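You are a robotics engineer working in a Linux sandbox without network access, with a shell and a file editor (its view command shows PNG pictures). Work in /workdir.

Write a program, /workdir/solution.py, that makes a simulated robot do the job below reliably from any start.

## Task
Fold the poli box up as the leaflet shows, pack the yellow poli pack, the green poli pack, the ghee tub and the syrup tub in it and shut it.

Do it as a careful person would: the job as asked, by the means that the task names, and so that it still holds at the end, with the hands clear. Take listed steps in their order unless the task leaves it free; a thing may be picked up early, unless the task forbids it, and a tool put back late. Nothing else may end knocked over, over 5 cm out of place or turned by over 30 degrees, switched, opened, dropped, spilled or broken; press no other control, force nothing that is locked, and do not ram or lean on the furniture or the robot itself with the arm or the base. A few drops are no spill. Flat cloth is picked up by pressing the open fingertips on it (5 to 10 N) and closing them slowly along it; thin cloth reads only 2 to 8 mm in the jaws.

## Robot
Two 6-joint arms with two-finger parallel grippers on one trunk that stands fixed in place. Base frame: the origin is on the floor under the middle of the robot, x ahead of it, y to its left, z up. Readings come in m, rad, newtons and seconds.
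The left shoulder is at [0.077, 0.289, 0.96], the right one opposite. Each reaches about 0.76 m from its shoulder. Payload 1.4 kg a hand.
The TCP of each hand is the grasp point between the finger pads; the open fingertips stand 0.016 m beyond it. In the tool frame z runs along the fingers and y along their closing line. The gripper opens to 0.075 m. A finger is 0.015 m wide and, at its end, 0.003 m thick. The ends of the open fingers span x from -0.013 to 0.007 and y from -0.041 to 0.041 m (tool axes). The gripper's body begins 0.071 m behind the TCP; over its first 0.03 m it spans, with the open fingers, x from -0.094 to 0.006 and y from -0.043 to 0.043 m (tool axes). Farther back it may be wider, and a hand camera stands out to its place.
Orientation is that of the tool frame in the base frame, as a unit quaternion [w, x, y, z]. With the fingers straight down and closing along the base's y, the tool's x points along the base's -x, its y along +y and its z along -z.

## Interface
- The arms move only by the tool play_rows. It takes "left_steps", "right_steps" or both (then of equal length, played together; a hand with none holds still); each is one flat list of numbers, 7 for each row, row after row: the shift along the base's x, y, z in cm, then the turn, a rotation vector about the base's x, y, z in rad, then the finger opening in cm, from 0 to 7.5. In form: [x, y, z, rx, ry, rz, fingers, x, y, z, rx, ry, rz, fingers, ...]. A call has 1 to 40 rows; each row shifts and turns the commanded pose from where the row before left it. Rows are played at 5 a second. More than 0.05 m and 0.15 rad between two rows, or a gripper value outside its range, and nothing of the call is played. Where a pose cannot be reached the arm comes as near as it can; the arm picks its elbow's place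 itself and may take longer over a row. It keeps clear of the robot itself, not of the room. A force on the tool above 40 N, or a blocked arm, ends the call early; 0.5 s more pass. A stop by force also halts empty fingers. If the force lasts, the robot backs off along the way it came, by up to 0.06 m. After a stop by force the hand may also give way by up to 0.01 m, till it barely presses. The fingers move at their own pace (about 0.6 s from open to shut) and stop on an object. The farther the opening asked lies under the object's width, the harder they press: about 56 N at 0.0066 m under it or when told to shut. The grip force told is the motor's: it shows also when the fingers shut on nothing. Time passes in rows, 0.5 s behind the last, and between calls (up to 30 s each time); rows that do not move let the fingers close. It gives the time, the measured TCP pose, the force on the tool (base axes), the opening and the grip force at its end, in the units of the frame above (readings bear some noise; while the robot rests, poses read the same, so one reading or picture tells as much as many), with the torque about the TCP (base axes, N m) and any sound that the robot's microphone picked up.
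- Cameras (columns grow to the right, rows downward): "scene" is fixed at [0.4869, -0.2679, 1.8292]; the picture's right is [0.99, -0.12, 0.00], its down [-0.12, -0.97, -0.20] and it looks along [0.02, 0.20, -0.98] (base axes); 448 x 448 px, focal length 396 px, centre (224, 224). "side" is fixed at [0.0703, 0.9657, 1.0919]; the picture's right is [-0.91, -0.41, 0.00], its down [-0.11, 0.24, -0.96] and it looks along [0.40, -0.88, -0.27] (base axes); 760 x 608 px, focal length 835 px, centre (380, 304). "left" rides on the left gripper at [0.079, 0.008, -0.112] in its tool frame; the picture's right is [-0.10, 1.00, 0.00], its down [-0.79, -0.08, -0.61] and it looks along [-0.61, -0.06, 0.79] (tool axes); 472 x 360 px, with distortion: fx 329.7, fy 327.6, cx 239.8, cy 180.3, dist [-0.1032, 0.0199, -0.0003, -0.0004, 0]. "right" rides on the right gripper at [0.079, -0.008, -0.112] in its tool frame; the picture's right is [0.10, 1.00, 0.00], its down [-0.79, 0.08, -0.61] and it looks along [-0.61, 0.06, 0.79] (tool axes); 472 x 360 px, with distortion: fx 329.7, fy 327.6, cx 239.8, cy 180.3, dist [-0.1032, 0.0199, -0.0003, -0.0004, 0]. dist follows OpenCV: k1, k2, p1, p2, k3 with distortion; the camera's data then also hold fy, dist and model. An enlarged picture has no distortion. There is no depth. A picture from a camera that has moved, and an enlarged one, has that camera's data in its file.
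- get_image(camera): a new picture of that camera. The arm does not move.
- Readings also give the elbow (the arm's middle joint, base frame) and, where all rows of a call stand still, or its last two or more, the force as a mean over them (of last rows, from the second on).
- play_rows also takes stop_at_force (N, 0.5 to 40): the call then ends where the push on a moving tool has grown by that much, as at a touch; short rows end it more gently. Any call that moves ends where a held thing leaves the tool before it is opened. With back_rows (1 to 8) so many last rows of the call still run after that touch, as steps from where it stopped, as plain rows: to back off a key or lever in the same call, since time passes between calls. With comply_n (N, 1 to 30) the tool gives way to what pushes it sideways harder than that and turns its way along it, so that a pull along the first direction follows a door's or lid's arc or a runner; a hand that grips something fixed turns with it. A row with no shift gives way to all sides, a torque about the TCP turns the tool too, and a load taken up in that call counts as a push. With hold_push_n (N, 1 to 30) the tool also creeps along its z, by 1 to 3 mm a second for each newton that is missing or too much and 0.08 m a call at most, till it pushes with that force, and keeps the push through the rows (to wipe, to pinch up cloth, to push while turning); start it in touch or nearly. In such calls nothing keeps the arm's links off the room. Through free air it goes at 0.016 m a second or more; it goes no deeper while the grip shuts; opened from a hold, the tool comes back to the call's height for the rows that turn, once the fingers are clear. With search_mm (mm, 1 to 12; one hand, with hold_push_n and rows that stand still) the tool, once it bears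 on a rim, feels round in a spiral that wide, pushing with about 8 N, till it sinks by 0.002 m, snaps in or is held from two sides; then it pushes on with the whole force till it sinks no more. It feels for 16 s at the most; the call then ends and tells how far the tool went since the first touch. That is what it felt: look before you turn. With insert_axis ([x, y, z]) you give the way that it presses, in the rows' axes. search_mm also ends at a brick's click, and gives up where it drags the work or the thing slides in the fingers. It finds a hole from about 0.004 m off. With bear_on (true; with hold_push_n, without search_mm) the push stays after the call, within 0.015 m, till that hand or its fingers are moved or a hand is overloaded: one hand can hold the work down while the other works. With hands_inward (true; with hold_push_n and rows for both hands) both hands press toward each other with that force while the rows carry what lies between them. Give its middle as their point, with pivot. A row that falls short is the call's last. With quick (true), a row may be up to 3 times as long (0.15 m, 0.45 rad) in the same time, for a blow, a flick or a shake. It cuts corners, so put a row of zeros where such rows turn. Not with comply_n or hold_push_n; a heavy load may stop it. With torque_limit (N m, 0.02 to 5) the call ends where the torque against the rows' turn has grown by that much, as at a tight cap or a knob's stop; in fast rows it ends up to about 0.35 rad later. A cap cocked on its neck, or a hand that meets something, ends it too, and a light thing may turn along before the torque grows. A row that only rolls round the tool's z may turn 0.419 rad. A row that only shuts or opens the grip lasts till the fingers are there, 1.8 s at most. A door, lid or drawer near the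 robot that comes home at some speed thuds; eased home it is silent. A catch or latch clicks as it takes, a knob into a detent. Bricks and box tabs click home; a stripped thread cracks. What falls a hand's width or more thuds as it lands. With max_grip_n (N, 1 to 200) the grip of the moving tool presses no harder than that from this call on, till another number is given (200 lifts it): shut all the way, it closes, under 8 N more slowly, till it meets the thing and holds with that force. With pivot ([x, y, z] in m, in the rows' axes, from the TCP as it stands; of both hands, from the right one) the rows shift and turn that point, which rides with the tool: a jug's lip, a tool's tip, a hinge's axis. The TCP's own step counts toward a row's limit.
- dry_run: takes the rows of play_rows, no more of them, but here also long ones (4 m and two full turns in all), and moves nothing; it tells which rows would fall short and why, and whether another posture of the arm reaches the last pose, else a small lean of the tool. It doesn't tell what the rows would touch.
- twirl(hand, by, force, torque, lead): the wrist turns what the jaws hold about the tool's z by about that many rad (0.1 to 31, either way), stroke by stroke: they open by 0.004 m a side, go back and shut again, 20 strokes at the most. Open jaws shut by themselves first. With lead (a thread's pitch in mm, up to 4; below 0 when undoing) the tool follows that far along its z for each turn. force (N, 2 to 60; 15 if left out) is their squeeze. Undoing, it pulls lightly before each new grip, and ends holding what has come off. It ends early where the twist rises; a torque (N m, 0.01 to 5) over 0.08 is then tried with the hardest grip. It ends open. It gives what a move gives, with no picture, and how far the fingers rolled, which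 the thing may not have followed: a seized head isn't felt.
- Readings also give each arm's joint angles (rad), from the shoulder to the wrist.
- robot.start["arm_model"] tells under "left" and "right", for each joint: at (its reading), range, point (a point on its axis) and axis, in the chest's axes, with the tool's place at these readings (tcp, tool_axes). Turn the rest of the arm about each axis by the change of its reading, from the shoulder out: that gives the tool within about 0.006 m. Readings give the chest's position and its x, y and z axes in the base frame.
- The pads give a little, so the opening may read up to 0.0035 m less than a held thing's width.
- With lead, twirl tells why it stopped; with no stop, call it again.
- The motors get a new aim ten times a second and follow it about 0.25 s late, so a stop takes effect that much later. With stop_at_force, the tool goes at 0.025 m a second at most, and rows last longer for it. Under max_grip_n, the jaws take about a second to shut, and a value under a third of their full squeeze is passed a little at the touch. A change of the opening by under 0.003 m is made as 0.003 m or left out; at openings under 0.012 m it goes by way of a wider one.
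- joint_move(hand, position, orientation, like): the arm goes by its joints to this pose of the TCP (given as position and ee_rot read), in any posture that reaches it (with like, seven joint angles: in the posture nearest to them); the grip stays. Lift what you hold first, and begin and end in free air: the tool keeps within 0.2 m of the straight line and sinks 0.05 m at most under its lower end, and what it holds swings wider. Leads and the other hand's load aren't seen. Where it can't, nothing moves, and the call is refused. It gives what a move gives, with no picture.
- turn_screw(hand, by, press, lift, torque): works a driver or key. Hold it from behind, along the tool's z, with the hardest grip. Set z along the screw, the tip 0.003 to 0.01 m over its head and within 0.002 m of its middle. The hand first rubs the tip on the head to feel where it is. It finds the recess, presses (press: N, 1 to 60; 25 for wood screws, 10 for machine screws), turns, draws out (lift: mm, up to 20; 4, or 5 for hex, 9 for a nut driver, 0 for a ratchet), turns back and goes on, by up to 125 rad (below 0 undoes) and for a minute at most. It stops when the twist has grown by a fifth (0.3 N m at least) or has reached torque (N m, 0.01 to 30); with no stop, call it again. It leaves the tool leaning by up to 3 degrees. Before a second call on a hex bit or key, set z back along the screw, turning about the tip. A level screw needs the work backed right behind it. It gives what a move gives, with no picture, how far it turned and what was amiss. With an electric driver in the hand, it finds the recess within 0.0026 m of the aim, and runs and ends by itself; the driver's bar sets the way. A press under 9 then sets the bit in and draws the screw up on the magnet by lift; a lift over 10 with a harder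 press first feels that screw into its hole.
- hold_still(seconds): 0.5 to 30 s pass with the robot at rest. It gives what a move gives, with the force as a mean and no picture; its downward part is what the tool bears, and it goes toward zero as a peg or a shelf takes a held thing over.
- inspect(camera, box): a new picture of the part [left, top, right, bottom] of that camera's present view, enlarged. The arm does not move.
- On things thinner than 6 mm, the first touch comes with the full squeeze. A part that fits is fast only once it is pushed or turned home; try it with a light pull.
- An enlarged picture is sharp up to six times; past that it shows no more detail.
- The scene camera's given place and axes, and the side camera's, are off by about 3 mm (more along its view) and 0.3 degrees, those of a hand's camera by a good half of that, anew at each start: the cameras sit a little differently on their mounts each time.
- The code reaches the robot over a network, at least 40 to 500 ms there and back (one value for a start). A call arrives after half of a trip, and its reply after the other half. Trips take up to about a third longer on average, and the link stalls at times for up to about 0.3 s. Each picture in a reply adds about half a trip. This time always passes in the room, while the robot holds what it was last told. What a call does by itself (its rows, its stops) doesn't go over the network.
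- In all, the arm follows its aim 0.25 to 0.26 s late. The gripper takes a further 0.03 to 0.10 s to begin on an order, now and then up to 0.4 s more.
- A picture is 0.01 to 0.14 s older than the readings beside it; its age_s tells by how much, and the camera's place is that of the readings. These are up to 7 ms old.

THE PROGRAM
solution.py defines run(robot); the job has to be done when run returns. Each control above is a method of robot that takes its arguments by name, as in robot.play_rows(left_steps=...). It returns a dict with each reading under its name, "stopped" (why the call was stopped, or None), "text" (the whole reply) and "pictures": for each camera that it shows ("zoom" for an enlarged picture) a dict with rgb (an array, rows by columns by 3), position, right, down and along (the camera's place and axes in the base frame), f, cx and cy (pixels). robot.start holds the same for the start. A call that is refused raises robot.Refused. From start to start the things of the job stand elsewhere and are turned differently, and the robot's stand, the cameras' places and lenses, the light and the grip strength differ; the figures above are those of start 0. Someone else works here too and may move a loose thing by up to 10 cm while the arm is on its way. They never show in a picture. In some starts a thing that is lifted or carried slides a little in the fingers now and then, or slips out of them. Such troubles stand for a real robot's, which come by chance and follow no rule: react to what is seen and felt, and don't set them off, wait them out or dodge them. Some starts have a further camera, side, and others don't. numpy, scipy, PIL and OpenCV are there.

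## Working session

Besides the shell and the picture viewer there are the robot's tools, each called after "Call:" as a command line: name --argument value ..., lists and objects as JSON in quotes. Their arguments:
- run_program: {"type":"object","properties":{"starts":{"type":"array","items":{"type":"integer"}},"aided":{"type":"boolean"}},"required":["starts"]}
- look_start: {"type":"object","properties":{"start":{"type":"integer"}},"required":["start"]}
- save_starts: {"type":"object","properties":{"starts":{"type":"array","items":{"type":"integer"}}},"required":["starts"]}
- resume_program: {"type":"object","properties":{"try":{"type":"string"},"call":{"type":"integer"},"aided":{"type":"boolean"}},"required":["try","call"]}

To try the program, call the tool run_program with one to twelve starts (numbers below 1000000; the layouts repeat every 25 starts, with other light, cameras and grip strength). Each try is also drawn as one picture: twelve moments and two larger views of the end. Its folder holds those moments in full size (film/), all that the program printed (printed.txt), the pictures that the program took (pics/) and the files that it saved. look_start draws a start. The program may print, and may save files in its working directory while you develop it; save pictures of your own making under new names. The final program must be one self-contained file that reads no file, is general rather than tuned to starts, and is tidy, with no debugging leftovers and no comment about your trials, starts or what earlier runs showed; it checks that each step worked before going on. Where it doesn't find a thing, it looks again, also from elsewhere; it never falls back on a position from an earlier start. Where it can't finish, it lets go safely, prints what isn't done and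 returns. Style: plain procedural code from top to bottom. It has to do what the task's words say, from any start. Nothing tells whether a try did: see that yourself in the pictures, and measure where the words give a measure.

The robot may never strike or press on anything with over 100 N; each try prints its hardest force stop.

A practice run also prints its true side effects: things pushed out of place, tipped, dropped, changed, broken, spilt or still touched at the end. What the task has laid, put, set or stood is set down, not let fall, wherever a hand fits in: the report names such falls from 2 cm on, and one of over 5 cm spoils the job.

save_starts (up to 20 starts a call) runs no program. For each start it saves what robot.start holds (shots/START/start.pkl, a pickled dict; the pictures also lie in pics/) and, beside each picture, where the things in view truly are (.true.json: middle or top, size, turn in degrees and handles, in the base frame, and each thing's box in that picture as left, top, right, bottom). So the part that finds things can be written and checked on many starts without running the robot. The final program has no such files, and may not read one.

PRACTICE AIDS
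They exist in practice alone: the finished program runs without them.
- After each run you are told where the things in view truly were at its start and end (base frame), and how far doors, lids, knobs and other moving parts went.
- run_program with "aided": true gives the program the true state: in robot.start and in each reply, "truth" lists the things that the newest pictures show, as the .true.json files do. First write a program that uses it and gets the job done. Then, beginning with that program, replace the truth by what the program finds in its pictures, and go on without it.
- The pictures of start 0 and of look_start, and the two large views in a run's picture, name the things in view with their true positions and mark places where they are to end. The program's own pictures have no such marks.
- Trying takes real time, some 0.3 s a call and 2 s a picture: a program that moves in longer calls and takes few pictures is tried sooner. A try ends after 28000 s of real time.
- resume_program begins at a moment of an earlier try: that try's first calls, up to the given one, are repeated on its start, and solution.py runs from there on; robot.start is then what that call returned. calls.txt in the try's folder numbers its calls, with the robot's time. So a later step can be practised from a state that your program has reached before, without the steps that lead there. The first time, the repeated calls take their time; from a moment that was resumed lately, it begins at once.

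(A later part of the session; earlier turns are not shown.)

```bash
cd /workdir; cat dev/10_geom.py dev/20_arm.py dev/25_plan.py
```

```text
import numpy as np
import cv2
from scipy import ndimage
from scipy.spatial.transform import Rotation

MM = 0.001
HANDS = ("left", "right")
EX, EY, EZ = np.eye(3)
TABLE = 0.74
DOWN = np.diag([-1.0, 1.0, -1.0])
S = {}  # all that is known of the robot and the room


class Trouble(Exception):
    """The job cannot go on."""


# ---------------------------------------------------------------- geometry

def unit(v):
    return np.asarray(v, float) / np.linalg.norm(v)


def rot(v):
    return cv2.Rodrigues(np.asarray(v, float))[0]


def turn(axis, degrees):
    return rot(np.asarray(axis, float) * np.radians(degrees))


def rotvec(R):
    return Rotation.from_matrix(R).as_rotvec()


def from_quat(q):
    return Rotation.from_quat([q[1], q[2], q[3], q[0]]).as_matrix()


# ---------------------------------------------------------------- the blank
# Box frame: X across, Y from the front wall to the lid, Z up from the table; lengths in mm.

CARD = 3.0


def mirrored(points):
    return [(-x, y) for x, y in points[::-1]]


def both_halves(points):
    return points + mirrored(points)


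SIDE = [(91.5, -94), (139.6, -94), (139.6, 94), (91.5, 94)]
FRONT_EAR = [(94.8, -93.3), (94.8, -153), (127.5, -153), (137.7, -133), (137.7, -93.3)]
BACK_EAR = [(137.7, 93.3), (137.7, 128.5), (127.5, 148.3), (94.8, 148.3), (94.8, 93.3)]
WING = [(87, 151), (95, 153), (103, 158.5), (111, 167), (119, 179.5), (127, 195), (127, 305.4), (87, 321)]
# name: parent, point on the crease, axis of folding, outline (anticlockwise)
PANELS = {
    "base": (None, (0, 96.5), -EX, both_halves([(91.5, -96.5), (91.5, 96.5)])),
    "left side": ("base", (-91.5, 0), EY, mirrored(SIDE)),
    "right side": ("base", (91.5, 0), -EY, SIDE),
    "left front ear": ("left side", (0, -93.3), -EX, mirrored(FRONT_EAR)),
    "right front ear": ("right side", (0, -93.3), -EX, FRONT_EAR),
    "left back ear": ("left side", (0, 93.3), EX, mirrored(BACK_EAR)),
    "right back ear": ("right side", (0, 93.3), EX, BACK_EAR),
    "front wall": ("base", (0, -96.5), -EX, both_halves([(92.9, -144.5), (92.9, -96.5)])),
    "wall top": ("front wall", (0, -144.5), -EX, both_halves([(88.6, -151.5), (89, -144.5)])),
    "inner wall": ("wall top", (0, -151.5), -EX, both_halves(
        [(32.5, -198), (34, -201), (66, -201), (67.5, -198), (85.8, -198), (88.6, -151.5)])),
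    "back wall": ("base", (0, 96.5), EX, both_halves([(91.5, 96.5), (91.5, 144.6)])),
    "lid": ("back wall", (0, 144.6), EX, both_halves([(87, 144.6), (87, 327.6)])),
    "left lid wing": ("lid", (-87, 0), EY, mirrored(WING)),
    "right lid wing": ("lid", (87, 0), -EY, WING),
    "lid flap": ("lid", (0, 327.6), EX, both_halves([(82, 327.6), (70.6, 367.5)])),
}
SLOTS = [[(x - 18.5, -92.7), (x - 18.5, -88), (x + 18.5, -88), (x + 18.5, -92.7)] for x in (-50.5, 50.5)]


def panel_frames(angles):
    """For each panel (R, t), which takes its points from the flat blank to the folded box."""
    frames = {}
    for name, (parent, point, axis, _) in PANELS.items():
        R, t = frames.get(parent, (np.eye(3), np.zeros(3)))
        M, p = turn(axis, angles[name]), np.array([*point, CARD / 2])
        frames[name] = (R @ M, R @ (p - M @ p) + t)
    return frames


def to_world(points, box=None):
    x, y, z, yaw = S["box"] if box is None else box
    return np.asarray(points, float) * MM @ rot(EZ * yaw).T + [x, y, z]


def to_box(points):
    return (np.asarray(points, float) - S["box"][:3]) @ box_axes() / MM


def box_axes():
    return rot(EZ * S["box"][3])


def along_outline(outline, step):
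    """Points along a polygon and the outward normals there."""
    points, normals = [], []
    outline = np.array(outline, float)
    for a, b in zip(outline, np.roll(outline, -1, 0)):
        length = np.linalg.norm(b - a)
        if length > 6:
            n = max(1, int(length / step))
            points += [a + (b - a) * (k + 0.5) / n for k in range(n)]
            normals += [np.array([b[1] - a[1], a[0] - b[0]]) / length] * n
    return np.array(points), np.array(normals)


def within(outline, points):
    shape = np.array(outline, np.float32)
    return np.array([cv2.pointPolygonTest(shape, (float(x), float(y)), False) >= 0 for x, y in points])


def flat_edges():
    """Points and normals along the cut edges of the flat blank."""
    points, normals = [], []
    for _, _, _, outline in PANELS.values():
        p, n = along_outline(outline, 4)
        free = ~np.any([within(panel[3], p + n) for panel in PANELS.values()], 0)
        points.append(p[free])
        normals.append(n[free])
    for slot in SLOTS:
        p, n = along_outline(slot, 2)
        points.append(p)
        normals.append(n)
    points, normals = np.vstack(points), np.vstack(normals)
    return np.c_[points, np.full(len(points), CARD)], np.c_[normals, np.zeros(len(points))]


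# ---------------------------------------------------------------- the arms
# A pose is (place of the TCP, tool axes, opening in mm, force and moment that the tool exerts), all as they truly are.

JOINTS = [0, 1, 3, 4, 5, 6]
TIP = 16.0  # mm from the TCP to the fingertips
UPPER_ARM, FOREARM, WRIST_LENGTH, ELBOW_OFFSET = 0.264, 0.2523, 0.074, 0.24
WRIST = np.array([-0.044, 0.0, -0.1663])  # where the last two axes meet, in the tool frame
LINK_WEIGHTS = np.array([0.0, 13.7, 9.8, 4.4, 3.9, 6.9])
STIFFNESS = np.array([80.0, 80.0, 80.0, 10.0, 10.0, 10.0])
FRICTION = np.radians(0.22)  # how far a joint trails its command
LOAD_FLEX = np.radians([0, 0.01, 0.1, 0.6, 0.6, 0])  # how far a link gives beyond its motor, per N m
NO_LOAD = np.zeros(6)
# joint offsets, joint flex per N m, shift and turn of the camera on its mount
ARM_GUESS = np.r_[np.zeros(6), np.radians([0, 0.07, 0.3, 0.7, 0.65, 0]), np.zeros(6)]
ARM_DOUBT = np.r_[np.radians([1, 1.5, 1.5, 2, 2, 3]), np.radians([1e-3, 0.04, 0.12, 0.35, 0.3, 1e-3]),
                  [0.0015] * 3, [0.003] * 3]


def forward(hand, q):
    """The tool's place and axes, and the joints' points and axes, at one or many sets of joint angles."""
    foot, side = S["feet"][hand]
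    yaw, lean, bend, pitch, sway, roll = np.moveaxis(q, -1, 0)[..., None]
    h, a = np.cos(yaw) * EX + np.sin(side * yaw) * EY, np.cos(yaw) * EY - np.sin(side * yaw) * EX
    pitch = lean + bend + pitch
    upper, fore, d = (np.sin(t) * h + np.cos(t) * EZ for t in (lean, lean + bend - ELBOW_OFFSET, pitch))
    n = np.sin(pitch) * EZ - np.cos(pitch) * h
    z = np.sin(sway) * d + side * np.cos(sway) * a
    y = np.sin(sway) * a - side * np.cos(sway) * d
    c, s = np.cos(roll), np.sin(side * roll)
    R = np.stack([s * y - c * n, c * y + s * n, z], -1)
    points = foot + np.cumsum(np.stack([0 * h, 0.02 * h, UPPER_ARM * upper, FOREARM * fore, WRIST_LENGTH * d, 0 * h], -2), -2)
    return points[..., 5, :] - R @ WRIST, R, points, np.stack([side * EZ + 0 * h, a, a, a, -side * n, side * z], -2)


def inverse(hand, p, R):
    """Joint angles for one or many tool poses, and the room (rad) left to the joints' ends."""
    foot, side = S["feet"][hand]
    z = R[..., 2]
    wrist = p + R @ WRIST
    h = (wrist - foot) * [1, 1, 0]
    h /= np.linalg.norm(h, axis=-1, keepdims=True)
    a = np.cross(EZ, h)
    pitch = np.arctan2((z * h).sum(-1), z[..., 2]) % (2 * np.pi)
    d = np.sin(pitch)[..., None] * h + np.cos(pitch)[..., None] * EZ
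    shoulder, knuckle = foot + 0.02 * h, wrist - WRIST_LENGTH * d
    v = knuckle - shoulder
    span = np.linalg.norm(v, axis=-1)
    lean = np.arctan2((v * h).sum(-1), v[..., 2]) - np.arccos(
        np.clip((span ** 2 + UPPER_ARM ** 2 - FOREARM ** 2) / (2 * span * UPPER_ARM), -1, 1))
    bend = np.arccos(np.clip((span ** 2 - UPPER_ARM ** 2 - FOREARM ** 2) / (2 * UPPER_ARM * FOREARM), -1, 1))
    n = np.cross(d, a)
    roll = np.arctan2((R[..., 1] * n).sum(-1), -(R[..., 0] * n).sum(-1))
    q = np.stack([side * np.arctan2(h[..., 1], h[..., 0]), lean, bend + ELBOW_OFFSET, pitch - lean - bend - ELBOW_OFFSET,
                  np.pi / 2 - side * np.arcsin(np.clip((z * a).sum(-1), -1, 1)), side * roll], -1)
    room = np.minimum(q - S["ranges"][hand][:, 0], S["ranges"][hand][:, 1] - q).min(-1)
    return q, np.minimum(room, (UPPER_ARM + FOREARM - span) * 8)


def jacobian(hand, q):
    p, _, points, axes = forward(hand, q)
    return np.concatenate([np.cross(axes, p[..., None, :] - points), axes], -1)


def joint_errors(hand, q, load=NO_LOAD, cal=None):
    """By how much the joints truly stand beyond their readings."""
    cal = S["cal"][hand] if cal is None else cal
    p, R, points, axes = forward(hand, q)
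    centres = np.vstack([(points[:4] + points[1:5]) / 2, points[5] + np.outer([0.035, 0.065], R[:, 2])])
    moments = np.cumsum((centres * LINK_WEIGHTS[:, None])[::-1], 0)[::-1]
    weights = np.cumsum(LINK_WEIGHTS[::-1])[::-1]
    torques = (np.cross(moments - points * weights[:, None], -EZ) * axes).sum(1)
    return cal[:6] + cal[6:12] * torques - LOAD_FLEX * (np.c_[np.cross(axes, p - points), axes] @ load)


def joints(hand, reply=None):
    return np.array((reply or S["reply"])[hand + "_joint angles"])[JOINTS]


def read_pose(hand):
    return np.array(S["reply"][hand + "_position"]), from_quat(S["reply"][hand + "_ee_rot"])


def gap(hand):
    return S["reply"][hand + "_finger_gap"] / MM


def felt(hand):
    """The force and moment that the tool exerts, from how far the joints stay behind their commands."""
    q = joints(hand)
    J = jacobian(hand, q)
    torques = STIFFNESS * (inverse(hand, *S["sent"][hand])[0] - q - S["lead"][hand])
    scale = np.diag([1, 1, 1, 0.05, 0.05, 0.05]) * 20
    A = J @ scale / (STIFFNESS * FRICTION)[:, None]
    return scale @ np.linalg.solve(A.T @ A + np.eye(6), A.T @ (torques / (STIFFNESS * FRICTION)))


def true_pose(hand):
    q = joints(hand)
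    return (*forward(hand, q + joint_errors(hand, q, felt(hand)))[:2], gap(hand), NO_LOAD)


def rebase(hand):
    """Take up the robot's own view that the hand is commanded to where it stands."""
    S["sent"][hand], S["lead"][hand] = read_pose(hand), np.zeros(6)
    S["aim"][hand] = true_pose(hand)


def begin(robot):
    start = robot.start
    S.update(robot=robot, reply=start, feet={}, ranges={}, cal={}, aim={}, sent={}, lead={}, unsure=set())
    for hand in HANDS:
        model = start["arm_model"][hand]
        S["feet"][hand] = np.add(start["chest position"], [*model["point"][0][:2], 0]), model["axis"][0][2]
        S["ranges"][hand] = np.array(model["range"])[JOINTS]
        S["cal"][hand] = ARM_GUESS.copy()
        rebase(hand)


def between(a, b, s):
    """The pose at the fraction s of the way from a to b."""
    return a[0] + (b[0] - a[0]) * s, rot(rotvec(b[1] @ a[1].T) * s) @ a[1], a[2] + (b[2] - a[2]) * s, a[3] + (b[3] - a[3]) * s


def line(a, b, step=35.0, rows=1):
    """Rows from pose a to pose b, at most step mm apart."""
    angle = np.linalg.norm(rotvec(b[1] @ a[1].T))
    n = int(np.ceil(max(rows, np.linalg.norm(b[0] - a[0]) / (step * MM), angle / min(0.12, step * 0.012),
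                        np.linalg.norm(b[3][:3] - a[3][:3]) / 1.5)))
    return [between(a, b, (k + 1) / n) for k in range(n)]


def play(paths, **options):
    """Move the hands through poses, one a row. Gives the reason if the move was cut short."""
    count = max(len(path) for path in paths.values())
    for first in range(0, count, 40):
        steps = {}
        for hand, path in paths.items():
            (p0, R0), flat = S["sent"][hand], []
            q = inverse(hand, *S["aim"][hand][:2])[0]
            for k in range(first, min(first + 40, count)):
                p, R, opening, load = S["aim"][hand] = path[min(k, len(path) - 1)]
                before, q = q, inverse(hand, p, R)[0]
                S["lead"][hand] = np.clip(S["lead"][hand] + 2 * (q - before), -FRICTION, FRICTION)
                command = q - joint_errors(hand, q, load) + jacobian(hand, q) @ load / STIFFNESS + S["lead"][hand]
                command = np.clip(command, S["ranges"][hand][:, 0] + [0, 0, 0.3, 0, 0, 0], S["ranges"][hand][:, 1])
                p, R = forward(hand, command)[:2]
                shift, spin = p - p0, rotvec(R @ R0.T)
                shift *= min(1.0, 0.049 / (np.linalg.norm(shift) + 1e-9))
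                spin *= min(1.0, 0.148 / (np.linalg.norm(spin) + 1e-9))
                flat += [*(shift * 100), *spin, np.clip(opening / 10, 0, 7.5)]
                p0, R0 = p0 + shift, rot(spin) @ R0
            S["sent"][hand] = p0, R0
            steps[hand + "_steps"] = [float(v) for v in flat]
        S["reply"] = S["robot"].play_rows(**steps, **options)
        if S["reply"]["stopped"] or "hand out of reach" in S["reply"]["text"]:
            for hand in paths:
                opening = S["aim"][hand][2]
                rebase(hand)
                S["unsure"].add(hand)
                S["aim"][hand] = (*S["aim"][hand][:2], opening, NO_LOAD)
            print("short:", [l[-150:] for l in S["reply"]["text"].splitlines() if "reach" in l or "stopped" in l])
            return S["reply"]["stopped"] or "out of reach"
    return None


def move(hand, *poses, step=35.0, rows=1, **options):
    path, last = [], S["aim"][hand]
    for pose in poses:
        path += line(last, pose, step, rows)
        last = pose
    return play({hand: path}, **options)


def tool(point, axes, opening, at=(0, 0, TIP), force=(0, 0, 0), moment=(0, 0, 0)):
    """The pose that has the tool's point `at` (mm) at `point` and exerts a force there; all else in the box frame."""
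    B, arm = box_axes(), axes @ np.asarray(at, float)
    load = np.r_[B @ force, B @ (np.cross(arm * MM, force) + moment)]
    return to_world(np.asarray(point, float) - arm), B @ axes, float(opening), load


def heading(hand, p):
    v = p - S["feet"][hand][0]
    return np.degrees(np.arctan2(v[1], v[0]))


def pose_at(hand, q, opening):
    return (*forward(hand, q)[:2], opening, NO_LOAD)


def swing(hand, q0, q1, opening):
    """Rows that turn the joints evenly from q0 to q1."""
    way = np.linalg.norm(forward(hand, q0)[0] - forward(hand, q1)[0])
    n = int(np.ceil(max(way / 0.03, np.abs(q1 - q0).sum() / 0.16, np.abs(q1 - q0).max() / 0.1, 1)))
    return [pose_at(hand, q0 + (q1 - q0) * (k + 1) / n, opening) for k in range(n)]


def raised(pose, height):
    return pose[0] + EZ * max(0.0, TABLE + height * MM - pose[0][2]), pose[1], pose[2], NO_LOAD


# ---------------------------------------------------------------- keeping clear
# The arms are modelled as balls, obstacles as convex solids (A, b), which hold the points x with A x <= b.

# x, y, z and radius in the tool frame (mm); a finger's y counts from its pad
FINGER_BALLS = np.array([
    (-1, 2, 11, 5), (3, 3, -2, 5), (-17, 3, -1, 6), (2, 5, -20, 7), (-31, 5, -19, 8), (0, 7, -40, 9), (-24, 7, -42, 12),
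    (-48, 7, -36, 10), (-70, 8, -52, 11), (-88, 9, -58, 11), (-6, 11, -60, 14)], float)
HAND_BALLS = np.array([
    (-10, 30, -80, 20), (-10, -30, -80, 20), (-80, 32, -76, 22), (-80, -32, -76, 22), (-44, 24, -80, 24), (-44, -24, -80, 24),
    (-44, 0, -118, 33), (-74, 0, -98, 20), (88, 0, -113, 24), (48, 0, -119, 12), (12, 0, -124, 12)], float)
RADII = MM * np.r_[FINGER_BALLS[:, 3], FINGER_BALLS[:, 3], HAND_BALLS[:, 3], 35, 42, 50, 36, 36, 36, 42, 58, 58, [42] * 5]
UPPER = -5  # the last balls are the upper arm's
TIP_BALLS = [0, len(FINGER_BALLS)]
BIG_BALLS = np.r_[TIP_BALLS, 6, 6 + len(FINGER_BALLS), np.flatnonzero(RADII > 0.0125)]
FRONT_BALLS = np.arange(2 * len(FINGER_BALLS) + len(HAND_BALLS))
PARKED = np.array([-0.5, -0.55, 1.28, 1.45, np.pi / 2, 0.0])


def other(hand):
    return HANDS[1 - HANDS.index(hand)]


def block(centre, axes, half):
    A = np.vstack([axes.T, -axes.T])
    return A, A @ centre + np.r_[half, half]


SHELF = block(np.array([0.06, 0, 0.841]), np.eye(3), [0.12, 0.438, 0.063])


def slab(name, frames):
    """A panel of the box as an obstacle."""
    outline = cv2.convexHull(np.array(PANELS[name][3], np.float32))[:, 0].astype(float)
    sides = np.roll(outline, -1, 0) - outline
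    A = np.vstack([np.c_[sides[:, 1], -sides[:, 0], 0 * sides[:, 0]] / np.linalg.norm(sides, axis=1)[:, None], EZ, -EZ])
    b = np.r_[(A[:-2, :2] * outline).sum(1), CARD, 0] * MM
    R, t = frames[name]
    A = A @ (box_axes() @ R).T
    return A, b + A @ to_world(t)


def panels(skip=(), **changes):
    """The raised panels as obstacles."""
    frames = panel_frames({**S["angles"], **changes})
    return [slab(name, frames) for name, (R, t) in frames.items() if name not in skip and (R[2, 2] < 0.99 or t[2] > 8)]


def sweeping(states, touched=(), skip=()):
    """The panels as obstacles that change from pose to pose; the fingers may meet those that are touched."""
    frames = [panel_frames({**S["angles"], **state}) for state in states]
    raised = [name for name in PANELS if name not in skip and any(f[name][0][2, 2] < 0.99 or f[name][1][2] > 8 for f in frames)]
    slabs = {name: [np.array(a) for a in zip(*(slab(name, f) for f in frames))] for name in raised}
    return [(A, b[:, None], 2 * len(FINGER_BALLS) * (name in touched)) for name, (A, b) in slabs.items()]


def balls(hand, q, opening):
    """The middles of the arm's balls, at one or many sets of joint angles."""
    p, R, points, axes = forward(hand, q)
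    finger = FINGER_BALLS[:, :3] + np.asarray(opening, float)[..., None, None] / 2 * EY
    local = np.concatenate([finger, finger * [1, -1, 1], HAND_BALLS[:, :3] + 0 * finger[..., :1, :]], -2) * MM
    elbow, knuckle, wrist = (points[..., k, :] for k in (2, 3, 4))
    above = np.cross(knuckle - elbow, axes[..., 1, :]) / FOREARM
    links = [wrist, wrist - S["feet"][hand][1] * 0.066 * axes[..., 4, :], knuckle + 0.15 * (wrist - knuckle)]
    links += [knuckle + (elbow - knuckle) * s + max(0.018, 0.04 * s * (s < 1)) * above for s in (0.15, 0.3, 0.45, 0.6, 0.8, 1)]
    links += [elbow + (points[..., 1, :] - elbow) * s for s in (0.15, 0.4, 0.65, 0.9, 1.15)]
    return np.concatenate([p[..., None, :] + local @ np.swapaxes(R, -1, -2), np.stack(links, -2)], -2)


def distance(middles, solid):
    A, b, first = (*solid, 0)[:3]
    return ((middles[..., first:UPPER, :] @ A.swapaxes(-1, -2) - b).max(-1) - RADII[first:UPPER]).min(-1)


def stacked(paths):
    return [np.array([[pose[k] for pose in path] for path in paths]) for k in range(4)]


def assess(hand, paths, solids):
    """For paths of equal length: the least clearance (mm), and the balls as they stand and as they are commanded."""
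    return assess_stacked(hand, *stacked(paths), solids)


def assess_stacked(hand, p, R, opening, load, solids):
    q, room = inverse(hand, p, R)
    command = q + (jacobian(hand, q) @ load[..., None])[..., 0] / STIFFNESS
    room = np.minimum(room, np.minimum(command - S["ranges"][hand][:, 0], S["ranges"][hand][:, 1] - command).min(-1))
    middles, sent = balls(hand, q, opening), balls(hand, command, opening)
    gaps = [(room - 0.03) * 0.25, (room > 0.03) - 0.5, np.delete(middles[..., 2] - RADII, TIP_BALLS, -1).min(-1) - TABLE + 0.012]
    gaps.append(2 * (0.1 - np.linalg.norm(forward(hand, command)[0] - p, axis=-1)))
    gaps += [distance(middles, solid) for solid in (SHELF, *S["room"].values(), *solids)] + [distance(sent, SHELF) - 0.012]
    own = np.linalg.norm(middles[..., FRONT_BALLS, None, :] - middles[..., None, UPPER + 1:, :], axis=-1).min(-1)
    gaps.append((own - RADII[FRONT_BALLS]).min(-1) - 0.05)
    return np.min([g.min(1) for g in gaps], 0) / MM, np.stack([middles, sent], 2).reshape(len(p), -1, len(RADII), 3)


def apart(one, many):
    """The least distance (mm) between the balls of one path and those of each of many paths."""
    a, b = one[:, BIG_BALLS].reshape(-1, 3), many[:, :, BIG_BALLS]
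    d = np.sqrt(np.maximum((a * a).sum(1) + (b * b).sum(-1)[..., None] - 2 * b @ a.T, 0)) - np.tile(RADII[BIG_BALLS], len(one))
    return (d.min(-1) - RADII[BIG_BALLS]).min((1, 2)) / MM


def rank(options, solids, enough=20):
    """Options are (cost, hand, path, details). Gives those that are clear, best first, with merit and balls."""
    ranked = []
    for hand in HANDS:
        own = [option for option in options if option[1] == hand]
        if own:
            gaps, middles = assess(hand, [option[2] for option in own], solids)
            ranked += [(min(g, enough) - option[0], option, m) for g, m, option in zip(gaps, middles, own) if g > 0]
    return sorted(ranked, key=lambda entry: -entry[0])


def choose(works, holds):
    """The best pair of ranked options, one for each hand, in which the arms keep apart and the blank does not spin."""
    best = (-np.inf, None, None)
    for hand in HANDS:
        partners = [entry for entry in holds if entry[1][1] != hand]
        if not partners:
            continue
        merits, middles = np.array([entry[0] for entry in partners]), np.array([entry[2] for entry in partners])
        for merit, option, own in [entry for entry in works if entry[1][1] == hand][:40]:
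            twist = np.abs([np.cross(p - middles[:, 0, 0], load[:3])[:, 2] + load[5] for p, _, _, load in option[2]]).max(0)
            total = merit + merits - 40 * np.maximum(twist - 0.2, 0)
            fit = np.flatnonzero((twist < 0.5) & (total + 30 > best[0]))[:250]
            if len(fit):
                gaps = apart(own[2 * partners[0][1][3][2]:], middles[fit])
                total = np.where(gaps > 4, total[fit] + np.minimum(gaps, 30), -np.inf)
                if total.max() > best[0]:
                    best = total.max(), option, partners[fit[total.argmax()]][1]
    return best


def plan(job):
    """A job gives options for the working hand and for the holding one, each with their obstacles."""
    works, obstacles, holds, hold_obstacles, *shapes = job()
    if shapes and elbow_room(S["box"][None], swept(shapes))[0] < 3:
        return -np.inf, None, None
    ranked = rank(works, obstacles)
    if not ranked:
        return -np.inf, None, None
    return choose(ranked, rank(holds, hold_obstacles)) if holds else (ranked[0][0] + 50, ranked[0][1], None)


def travel(hand, pose, height=90, solids=None, **options):
    """Go up, across by the joints, and down to a pose, by the lowest way that is clear."""
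    start = S["aim"][hand]
    rest = assess(other(hand), [[S["aim"][other(hand)]]], [])[1]
    solids = panels() if solids is None and "box" in S else solids or []
    best = (-np.inf, None)
    for lift in (height, height + 50, height + 110, height + 170):
        q0, q1 = (np.clip(inverse(hand, *raised(a, lift)[:2])[0], *S["ranges"][hand].T) for a in (start, pose))
        middle = (q0 + q1) / 2
        for via in (middle, middle - [0, 0.35, 0, -0.2, 0, 0], (middle + PARKED) / 2):
            across = swing(hand, q0, via, pose[2]) + swing(hand, via, q1, pose[2])
            middles = balls(hand, inverse(hand, *(np.array([a[k] for a in across]) for k in (0, 1)))[0], [a[2] for a in across])
            clear = min(min(distance(middles, solid).min() for solid in (SHELF, *S["room"].values(), *solids)) / MM,
                        apart(middles, rest)[0], ((middles[..., 2] - RADII).min() - TABLE) / MM - 25, 25)
            if clear > best[0] + 2:
                best = clear, line(start, pose_at(hand, q0, start[2])) + across
            if clear >= 25:
                break
        if best[0] >= 25:
            break
    if best[0] < 5:
        print("tight travel", hand, best[0])
    return play({hand: best[1] + line(best[1][-1], pose, 25)}, **options)


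def park(hand):
    """Lift the hand and put it out of the way."""
    travel(hand, pose_at(hand, PARKED, S["aim"][hand][2]), 130)
    if hand in S["unsure"]:
        p, R = S["sent"][hand]
        S["reply"] = S["robot"].joint_move(hand=hand, position=p.tolist(), like=S["reply"][hand + "_joint angles"],
                                           orientation=np.roll(Rotation.from_matrix(R).as_quat(), 1).tolist())
        S["unsure"].discard(hand)


def retract():
    """Draw both hands up from wherever they are, and turn them aside."""
    paths = {}
    for hand in HANDS:
        high = np.r_[joints(hand)[0], PARKED[1:]]
        paths[hand] = swing(hand, joints(hand), high, 75.0) + swing(hand, high, PARKED, 75.0)
    if play(paths):
        for hand in HANDS:
            park(hand)
```

```bash
cd /workdir; cat dev/50_fold.py dev/52_pry.py dev/53_drag.py dev/55_fold2.py
```

```text
# ---------------------------------------------------------------- folding

TORQUE = 1.6  # what a crease needs to go on folding, N mm for each mm of its length
OVERFOLD = 152.0  # folded this far, a crease comes back to about a right angle


def springs_back_to(angle):
    return max(0.0, 0.62 * (angle - 13))


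def on_panel(name, point, angle=None):
    """Where a point of the flat blank is now, or would be with its panel at this angle."""
    point = np.asarray(point, float)
    while name != "base":
        parent, hinge, axis, _ = PANELS[name]
        hinge = np.array([*hinge, CARD / 2])
        point = turn(axis, S["angles"][name] if angle is None else angle) @ (point - hinge) + hinge
        name, angle = parent, None
    return point


def facing(out, flip):
    """Tool axes with the fingers straight down, closing along a direction."""
    return np.array([np.cross(flip * out, -EZ), flip * out, -EZ]).T


def pad_corner(axes, side, opening):
    """The lowest corner of a finger's pad, in the tool frame."""
    return np.array([np.clip(-60 * axes[2, 0], -6.3, 6.3), side * opening / 2, TIP])


def holds_at(places, press, push=(0, 0, 0)):
    """Options for pressing the blank on the table with shut fingers, at places (cost, x, y)."""
    options = []
    for hand in HANDS:
        for cost, x, y in places:
            ahead = turn(EZ, heading(hand, to_world([x, y, 0])) - np.degrees(S["box"][3]))
            for tilt, sway in ((0, 0), (15, -15), (15, 15), (22, 0), (32, -15), (32, 15), (35, 0), (46, 0)):
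                for roll in (-90, -45, 0, 45, 90):
                    axes = ahead @ turn(EY, -tilt) @ turn(EX, sway) @ turn(EZ, roll) @ DOWN
                    pose = tool((x, y, CARD + 2 + tilt / 15), axes, 0, force=np.add(push, -EZ * press))
                    options.append((cost + tilt / 12 + abs(sway) / 15 + abs(roll) / 60, hand, [pose], (press, 0.65, 0)))
    return options


def take_hold(hold):
    _, hand, (pose,), (press, *_) = hold
    loose = (*pose[:3], NO_LOAD)
    travel(hand, (pose[0] + EZ * 0.012, *loose[1:]))
    move(hand, loose, loaded(pose, -EZ * press), step=4)


def loaded(pose, force):
    """The pose with a force (base frame) at the fingertips."""
    return (*pose[:3], np.r_[force, np.cross(pose[1][:, 2] * TIP * MM, force)])


def work(hand, poses, hold, step=5.0, rows=1):
    """Move one hand while the other holds the blank down and against its push."""
    path, last = [], S["aim"][hand]
    for pose in poses:
        path += line(last, pose, step, rows)
        last = pose
    held = [loaded(hold[2][0], -hold[3][1] * pose[3][:3] * [1, 1, 0] - EZ * hold[3][0]) for pose in path]
    return play({hand: path, hold[1]: held})


def pry_poses(name, y, upright):
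    """One fingertip bears on the base by the crease, while the other is squeezed against the side's edge and takes it up."""
    _, point, axis, _ = PANELS[name]
    out = np.cross(EZ, axis)
    side = np.sign(upright[:, 1] @ out)

    def pose(angle, off=0.0, up=0.0, load=1.0, spread=0.0):
        tip = on_panel(name, [139.6 * out[0], y, 0], angle) + out * off
        span = tip - [point[0] - 7 * out[0], y, CARD + angle / 28]
        axes, opening = turn(axis, np.degrees(np.arctan2(span[2], span @ out))) @ upright, np.linalg.norm(span)
        outer = turn(axis, angle) @ (EZ * min(angle / 13, 1) * TORQUE * 186 / 48 - out * 12) * (off == 0) - EZ * spread
        net = -(EZ * 20 + out * 4.5 * (off == 0)) * load
        return tool(tip - span + EZ * up, axes, opening, pad_corner(axes, -side, opening), net, np.cross(span * MM, outer))

    down = [pose(0, 6, up=12, load=0), pose(0, 6, load=0), pose(0, 6, spread=5)]
    lift = [pose(0, spread=5)] * 4 + [pose(0, spread=1)] + [pose(a) for a in np.linspace(3, 27, 9)]
    return down, lift, [pose(27, 6, load=0.8), pose(20, 10, up=6, load=0)]


def pry_job(name):
    works = []
    for y in (-55, 0, 55):
        for flip in (-1, 1):
            for lean in (-30, -15, 0, 15, 30):
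                down, lift, away = strokes = pry_poses(name, y, turn(EX, lean) @ facing(EX, flip))
                works += [(abs(lean) / 2 + abs(y) / 30, hand, [down[0], lift[0], lift[-1], away[-1]], strokes) for hand in HANDS]
    return works, panels((name, name.replace("side", "front ear"), name.replace("side", "back ear"))), [], []


def side_stroke(name, y, upright):
    """A pad goes under the edge of a side that stands off the table, takes it right over and lets it back."""
    _, point, axis, _ = PANELS[name]
    out, rest = np.cross(EZ, axis), S["angles"][name]
    side = np.sign(upright[:, 1] @ out)

    def pose(angle, under, share=0.0, push=0.0, off=0.0, down=0.0):
        wedge, opening = np.interp(angle, (35, 110), (15, -12)), np.interp(angle, (95, 140), (75, 30))
        axes, M = turn(axis, -wedge) @ upright, turn(axis, angle)
        past = np.clip((angle + wedge - 85) / 10, 0, 1)
        tip = on_panel(name, [139.6 * out[0], y, 0], angle) - under * (turn(axis, max(angle, 90 - wedge)) @ out) + off * out
        torque = share * TORQUE * 186 * np.interp(angle, (40, 70, 135, 150), (1, 0.8, 0.8, 1.3))
        return tool(tip, axes, opening, pad_corner(axes, side, opening), M @ (EZ * torque / (48 - under * past) - out * push) - EZ * down)

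    gap = min(49.5 * np.sin(np.radians(rest)), 15.0)
    stroke = [pose(rest, -12, off=11), pose(rest, gap, off=10, down=3 * (gap < 15)),
              pose(rest, gap, 0, 2, down=2 * (gap < 15)), pose(rest + 3, gap, 0.2, 4 * (gap < 15))]
    stroke += [pose(a, np.interp(a, (50, 85), (gap, 15)), min(1.0, (a - rest) / (rest / 0.62 + 13 - rest)), np.interp(a, (25, 55), (4, 2.5)))
               for a in np.linspace(rest + 13, OVERFOLD + 6, 12)]
    return stroke + [pose(a, 15, (a - 90) / 85, 1) for a in (135, 115, 95)] + [pose(85, 4, off=12)]


def side_job(name):
    sign = np.sign(PANELS[name][1][0])
    works = []
    for y in (-70, -35, 0, 35, 70):
        for flip in (-1, 1):
            for lean in (-30, -15, 0, 15, 30):
                stroke = side_stroke(name, y, turn(EX, lean) @ facing(EX, flip))
                works += [(abs(lean) / 3 + abs(y) / 30, hand, [stroke[k] for k in (1, 4, 7, 10, 13, 15)], stroke) for hand in HANDS]
    moving = [name, name.replace("side", "front ear"), name.replace("side", "back ear")]
    places = [(max(0, -sign * x - 20) / 5 + abs(y) / 40, x, y) for x in sign * np.array([-55, -35, -15]) for y in (-85, -55, -20, 20, 55, 85)]
    solids = panels() + panels(**{name: 120}) + panels(**{name: OVERFOLD})
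    return works, panels(moving), holds_at(places, 15, (sign * 5, 0, 0)), solids


def drag_job(target):
    """A hand and a place on a standing side by which the box can be brought to a new pose."""
    works = []
    for name in ("left side", "right side"):
        if S["angles"][name] > 60:
            for y in (-55, -20, 20, 55):
                for flip in (-1, 1):
                    for lean in (-35, -18, 0, 18, 35):
                        axes = turn(EX, lean) @ facing(EX, flip)
                        grip = tool((PANELS[name][1][0], y, 28), axes, 30)
                        path = [raised(grip, 85), grip] + [carried(grip, S["box"], S["box"] + (target - S["box"]) * s) for s in (0.33, 0.67, 1)]
                        path.append(raised(path[-1], 85))
                        works += [(abs(lean) / 5 + abs(y) / 30, hand, path, name) for hand in HANDS]
    return works, [], [], []


def carried(pose, start, end):
    """Where a pose that keeps its place on a thing is when the thing has been moved."""
    M = rot(EZ * (end[3] - start[3]))
    return end[:3] + M @ (pose[0] - start[:3]), M @ pose[1], *pose[2:]


def drag(option, start, target, weight=0.0):
    _, hand, (above, grip, *_), _ = option
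    travel(hand, above)
    move(hand, grip, step=10)
    play({hand: [(*grip[:2], 0.0, grip[3])] * 4})
    shut = (*grip[:2], 0.0, NO_LOAD)
    print('  pinch', gap(hand))
    move(hand, *[carried(shut, start, start + (target - start) * s) for s in np.linspace(0, 1, 9)[1:]], step=12)
    end = carried((*grip[:3], NO_LOAD), start, target)
    play({hand: [end] * 4})
    move(hand, raised(end, 85), step=12)


def stations(may_turn):
    """Poses to which the box can be slid without meeting anything."""
    start, points = S["box"], outline_points(S["angles"], step=25)
    boxes = np.mgrid[0.26:0.54:0.025, -0.25:0.36:0.03, 0:1, -6:7].reshape(4, -1).T * [1, 1, 0, np.radians(10)] + start * [0, 0, 1, 1]
    boxes = boxes[(S["top"][cells(boxes)] > 60) & (may_turn | (boxes[:, 3] == start[3]))]
    least = min(elbow_room(start[None], points)[0] - 3, 5)
    for s in (1, 0.5, 0.75, 0.25, 0.12, 0.37, 0.62, 0.87):
        boxes = boxes[elbow_room(start + (boxes - start) * s, points) > (10 if s == 1 else least)]
    return boxes


def rough_merits(options, boxes):
    """For each of many poses of the box, the merit of the best option, the box's own panels left aside."""
    merits = np.full(len(boxes), -np.inf)
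    spins = np.array([rot(EZ * (box[3] - S["box"][3])) for box in boxes])
    for cost, hand, path, _ in sorted(options, key=lambda option: option[0]):
        p, R, opening, load = (a[0] for a in stacked([path]))
        p, R = (p - S["box"][:3]) @ spins.swapaxes(1, 2) + boxes[:, None, :3], spins[:, None] @ R
        fit = np.flatnonzero((merits < 20 - cost) & (inverse(hand, p, R)[1].min(1) > 0.03))
        if len(fit):
            load = (load.reshape(-1, 3) @ spins[fit].swapaxes(1, 2)).reshape(len(fit), -1, 6)
            gaps = assess_stacked(hand, p[fit], R[fit], opening + 0 * load[..., 0], load, [])[0]
            merits[fit] = np.maximum(merits[fit], np.where(gaps > 0, np.minimum(gaps, 20) - cost, -np.inf))
    return merits


def best_station(job, may_turn=True):
    """The merit, pose and drag of the best place for a job."""
    start, boxes, best = S["box"], stations(may_turn), (-np.inf, None, None)
    works, _, _, _, *shapes = job()
    if shapes:
        boxes = boxes[elbow_room(boxes, swept(shapes)) > 10]
    if not len(boxes):
        return best
    way = np.linalg.norm((boxes - start) * [1, 1, 0, 0.15], axis=1)
    reach = np.max([np.linalg.norm((boxes[:, :3] - S["feet"][hand][0])[:, :2], axis=1) for hand in HANDS], 0)
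    merits = rough_merits(works, boxes) - 15 * way - 100 * np.maximum(reach - 0.52, 0)
    for _ in range(12):
        k = merits.argmax()
        if merits[k] + 50 <= best[0] + 3:
            break
        option = plan(lambda: drag_job(boxes[k]))[1]
        if option:
            S["box"] = boxes[k]
            best = max(best, (plan(job)[0] - 15 * way[k], boxes[k], option), key=lambda entry: entry[0])
            S["box"] = start
        merits[np.linalg.norm((boxes - boxes[k]) * [1, 1, 0, 0.15], axis=1) < 0.04] = -np.inf
    return best


def pinching(name, tip, way, flip, opening=0.0, back=0.0, **angles):
    """The pose that has a panel between the fingers; they point `way` degrees from the flat blank's X."""
    R, t = panel_frames({**S["angles"], **angles})[name]
    z = turn(EZ, way) @ EX
    axes = np.array([np.cross(flip * EZ, z), flip * EZ, z]).T
    return tool(R @ ([*tip, CARD / 2] - back * z) + t, R @ axes, opening)


def ear_stroke(name, flip, lean, end):
    """The fingers take the ear from above and turn it about its crease, while the side leans out a little."""
    sx, sy = np.sign(PANELS[name][3][0])
    side, rest = PANELS[name][0], S["angles"][name]
    tip = sx * 121, sy * (93.3 + (42 if flip * sx * sy < 0 else 33))

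    def pose(angle, opening=0.0, back=0.0):
        return pinching(name, tip, 90 + sx * 90 + lean, flip, opening, back, **{name: angle, side: 88})

    last = springs_back_to(end)
    return ([pose(rest, 40, 35), pose(rest, 40), pose(rest)], [pose(a) for a in np.linspace(rest, end, 13)[1:]],
            [pose(a) for a in np.linspace(end, last, 7)[1:]], [pose(last, 30), pose(last, 30, 35)])


def flat_places():
    """Where the blank may be held against a level push."""
    places = [(0, x, y) for x in (-50, 0, 50) for y in (-55, 0, 55)]
    return places + [(1, x, y) for x in (-60, 0, 60) for y in (-180, -125, 125, 190, 260)]


def ear_job(name):
    works = []
    for end in (158, 100):
        if springs_back_to(end) > S["angles"][name] + 35 or end > 150:
            for flip in (-1, 1):
                for lean in (-15, 0, 15):
                    come, fold, _, go = strokes = ear_stroke(name, flip, lean, end)
                    keys = come[:2] + fold[1::2] + go[1:]
                    works += [(abs(lean) / 3 + (end < 150) * 12, hand, keys, strokes) for hand in HANDS]
    solids = panels() + panels(**{name: 60}) + panels(**{name: 120})
    return works, panels((name, PANELS[name][0])), holds_at(flat_places(), 8), solids


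def wall_end(x, front, top, inner):
    """A point on the free edge of the inner wall, the wall's normal and the way out along it."""
    R, t = panel_frames({**S["angles"], "front wall": front, "wall top": top, "inner wall": inner})["inner wall"]
    return R @ [x, -198, 0] + t, R[:, 2], -R[:, 1]


def wall_lift(x, upright):
    """A pad bears against the free edge of the flat front wall and lifts it."""
    axes = turn(EX, 3) @ upright

    def pose(front, share=0.0, push=0.0, off=0.0, down=0.0, up=0.0):
        tip = wall_end(x, front, 8 * share, 7 * share)[0] - EY * off + EZ * up
        return tool(tip, axes, 75, pad_corner(axes, -np.sign(upright[1, 1]), 75), EY * push + EZ * (2 * share - down))

    return [pose(0, off=11, up=10), pose(0, off=11), pose(0, off=10, down=4), pose(0, 0, 2, down=4), pose(0, 0, 6.5, down=4),
            pose(0, 0, 6.5), pose(6, 0.5, 6), pose(13, 1, 5), pose(25, 1, 4.3), pose(42, 1, 3.8), pose(30, 0.5, 2), pose(18, off=14)]


def wall_roll(x, upright):
    """The inner finger takes the wall up and rolls it over, while the outer one comes down behind it and backs it up."""
    need = TORQUE * 180
    front, top, inner = (S["angles"][name] for name in ("front wall", "wall top", "inner wall"))

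    def pose(front, top, inner, lever=np.inf, push=0.0, off=0.0):
        total = front + top + inner
        axes = turn(EX, np.interp(total, (190, 255), (15, 0))) @ upright
        end, normal, out = wall_end(x, front, top, inner)
        margin = min(np.interp(total, (150, 190), (19, 11)), end[2] - 3)
        tip = end - margin * (out if total > 90 else EZ) - 1.5 * (normal if total > 90 else EY) - EY * off
        opening = max(0.0, (tip[1] + 96.5 + np.interp(total, (190, 230), (5, 0))) / abs(axes[1, 1]))
        force = normal * need / (lever - margin * (total > 90)) - out * push - EZ * np.interp(total, (205, 240), (0, 9))
        at = pad_corner(axes, np.sign(upright[1, 1]), opening + 3) - EZ * 1.5
        backing = max(0.0, (1.25 * need + np.cross(tip - [x, -96.5, 1.5], force)[0]) / 45) * (total > 190)
        pose = tool(tip, axes, opening, at, force)
        return (*pose[:3], pose[3] + tool(tip, axes, opening, at + axes.T @ ([x, -98, 46] - tip), EY * backing)[3])

    stroke = [pose(front, top, inner, off=14), pose(front, top, inner, push=2.5)]
    stroke += [pose(a, top + 7, inner + 6, 100, np.interp(a, (20, 60), (3, 1))) for a in np.linspace(front + 13, 90, 6)]
    stroke += [pose(90, a, inner + 11, 59, 2) for a in np.linspace(top + 15, 90, 6)]
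    return stroke + [pose(90, 90, a, 46.5) for a in np.linspace(inner + 24, 76, 6)]


def wall_job(stroke, keys):
    works = []
    for x in (-20, 0, 20):
        for flip in (-1, 1):
            for lean in (-35, -22, -10, 0, 10, 22, 35):
                poses = stroke(x, turn(EY, lean) @ facing(EY, flip))
                works += [(abs(lean) / 3 + abs(x) / 20, hand, [poses[k] for k in keys], poses) for hand in HANDS]
    places = [(abs(x) / 30 + max(0, y - 30) / 8, x, y) for x in (-50, -25, 0, 25, 50) for y in (10, 35, 55, 70)]
    moving = ("front wall", "wall top", "inner wall", "left front ear", "right front ear")
    return works, panels(moving), holds_at(places, 14, (0, -5, 0)), panels()
```

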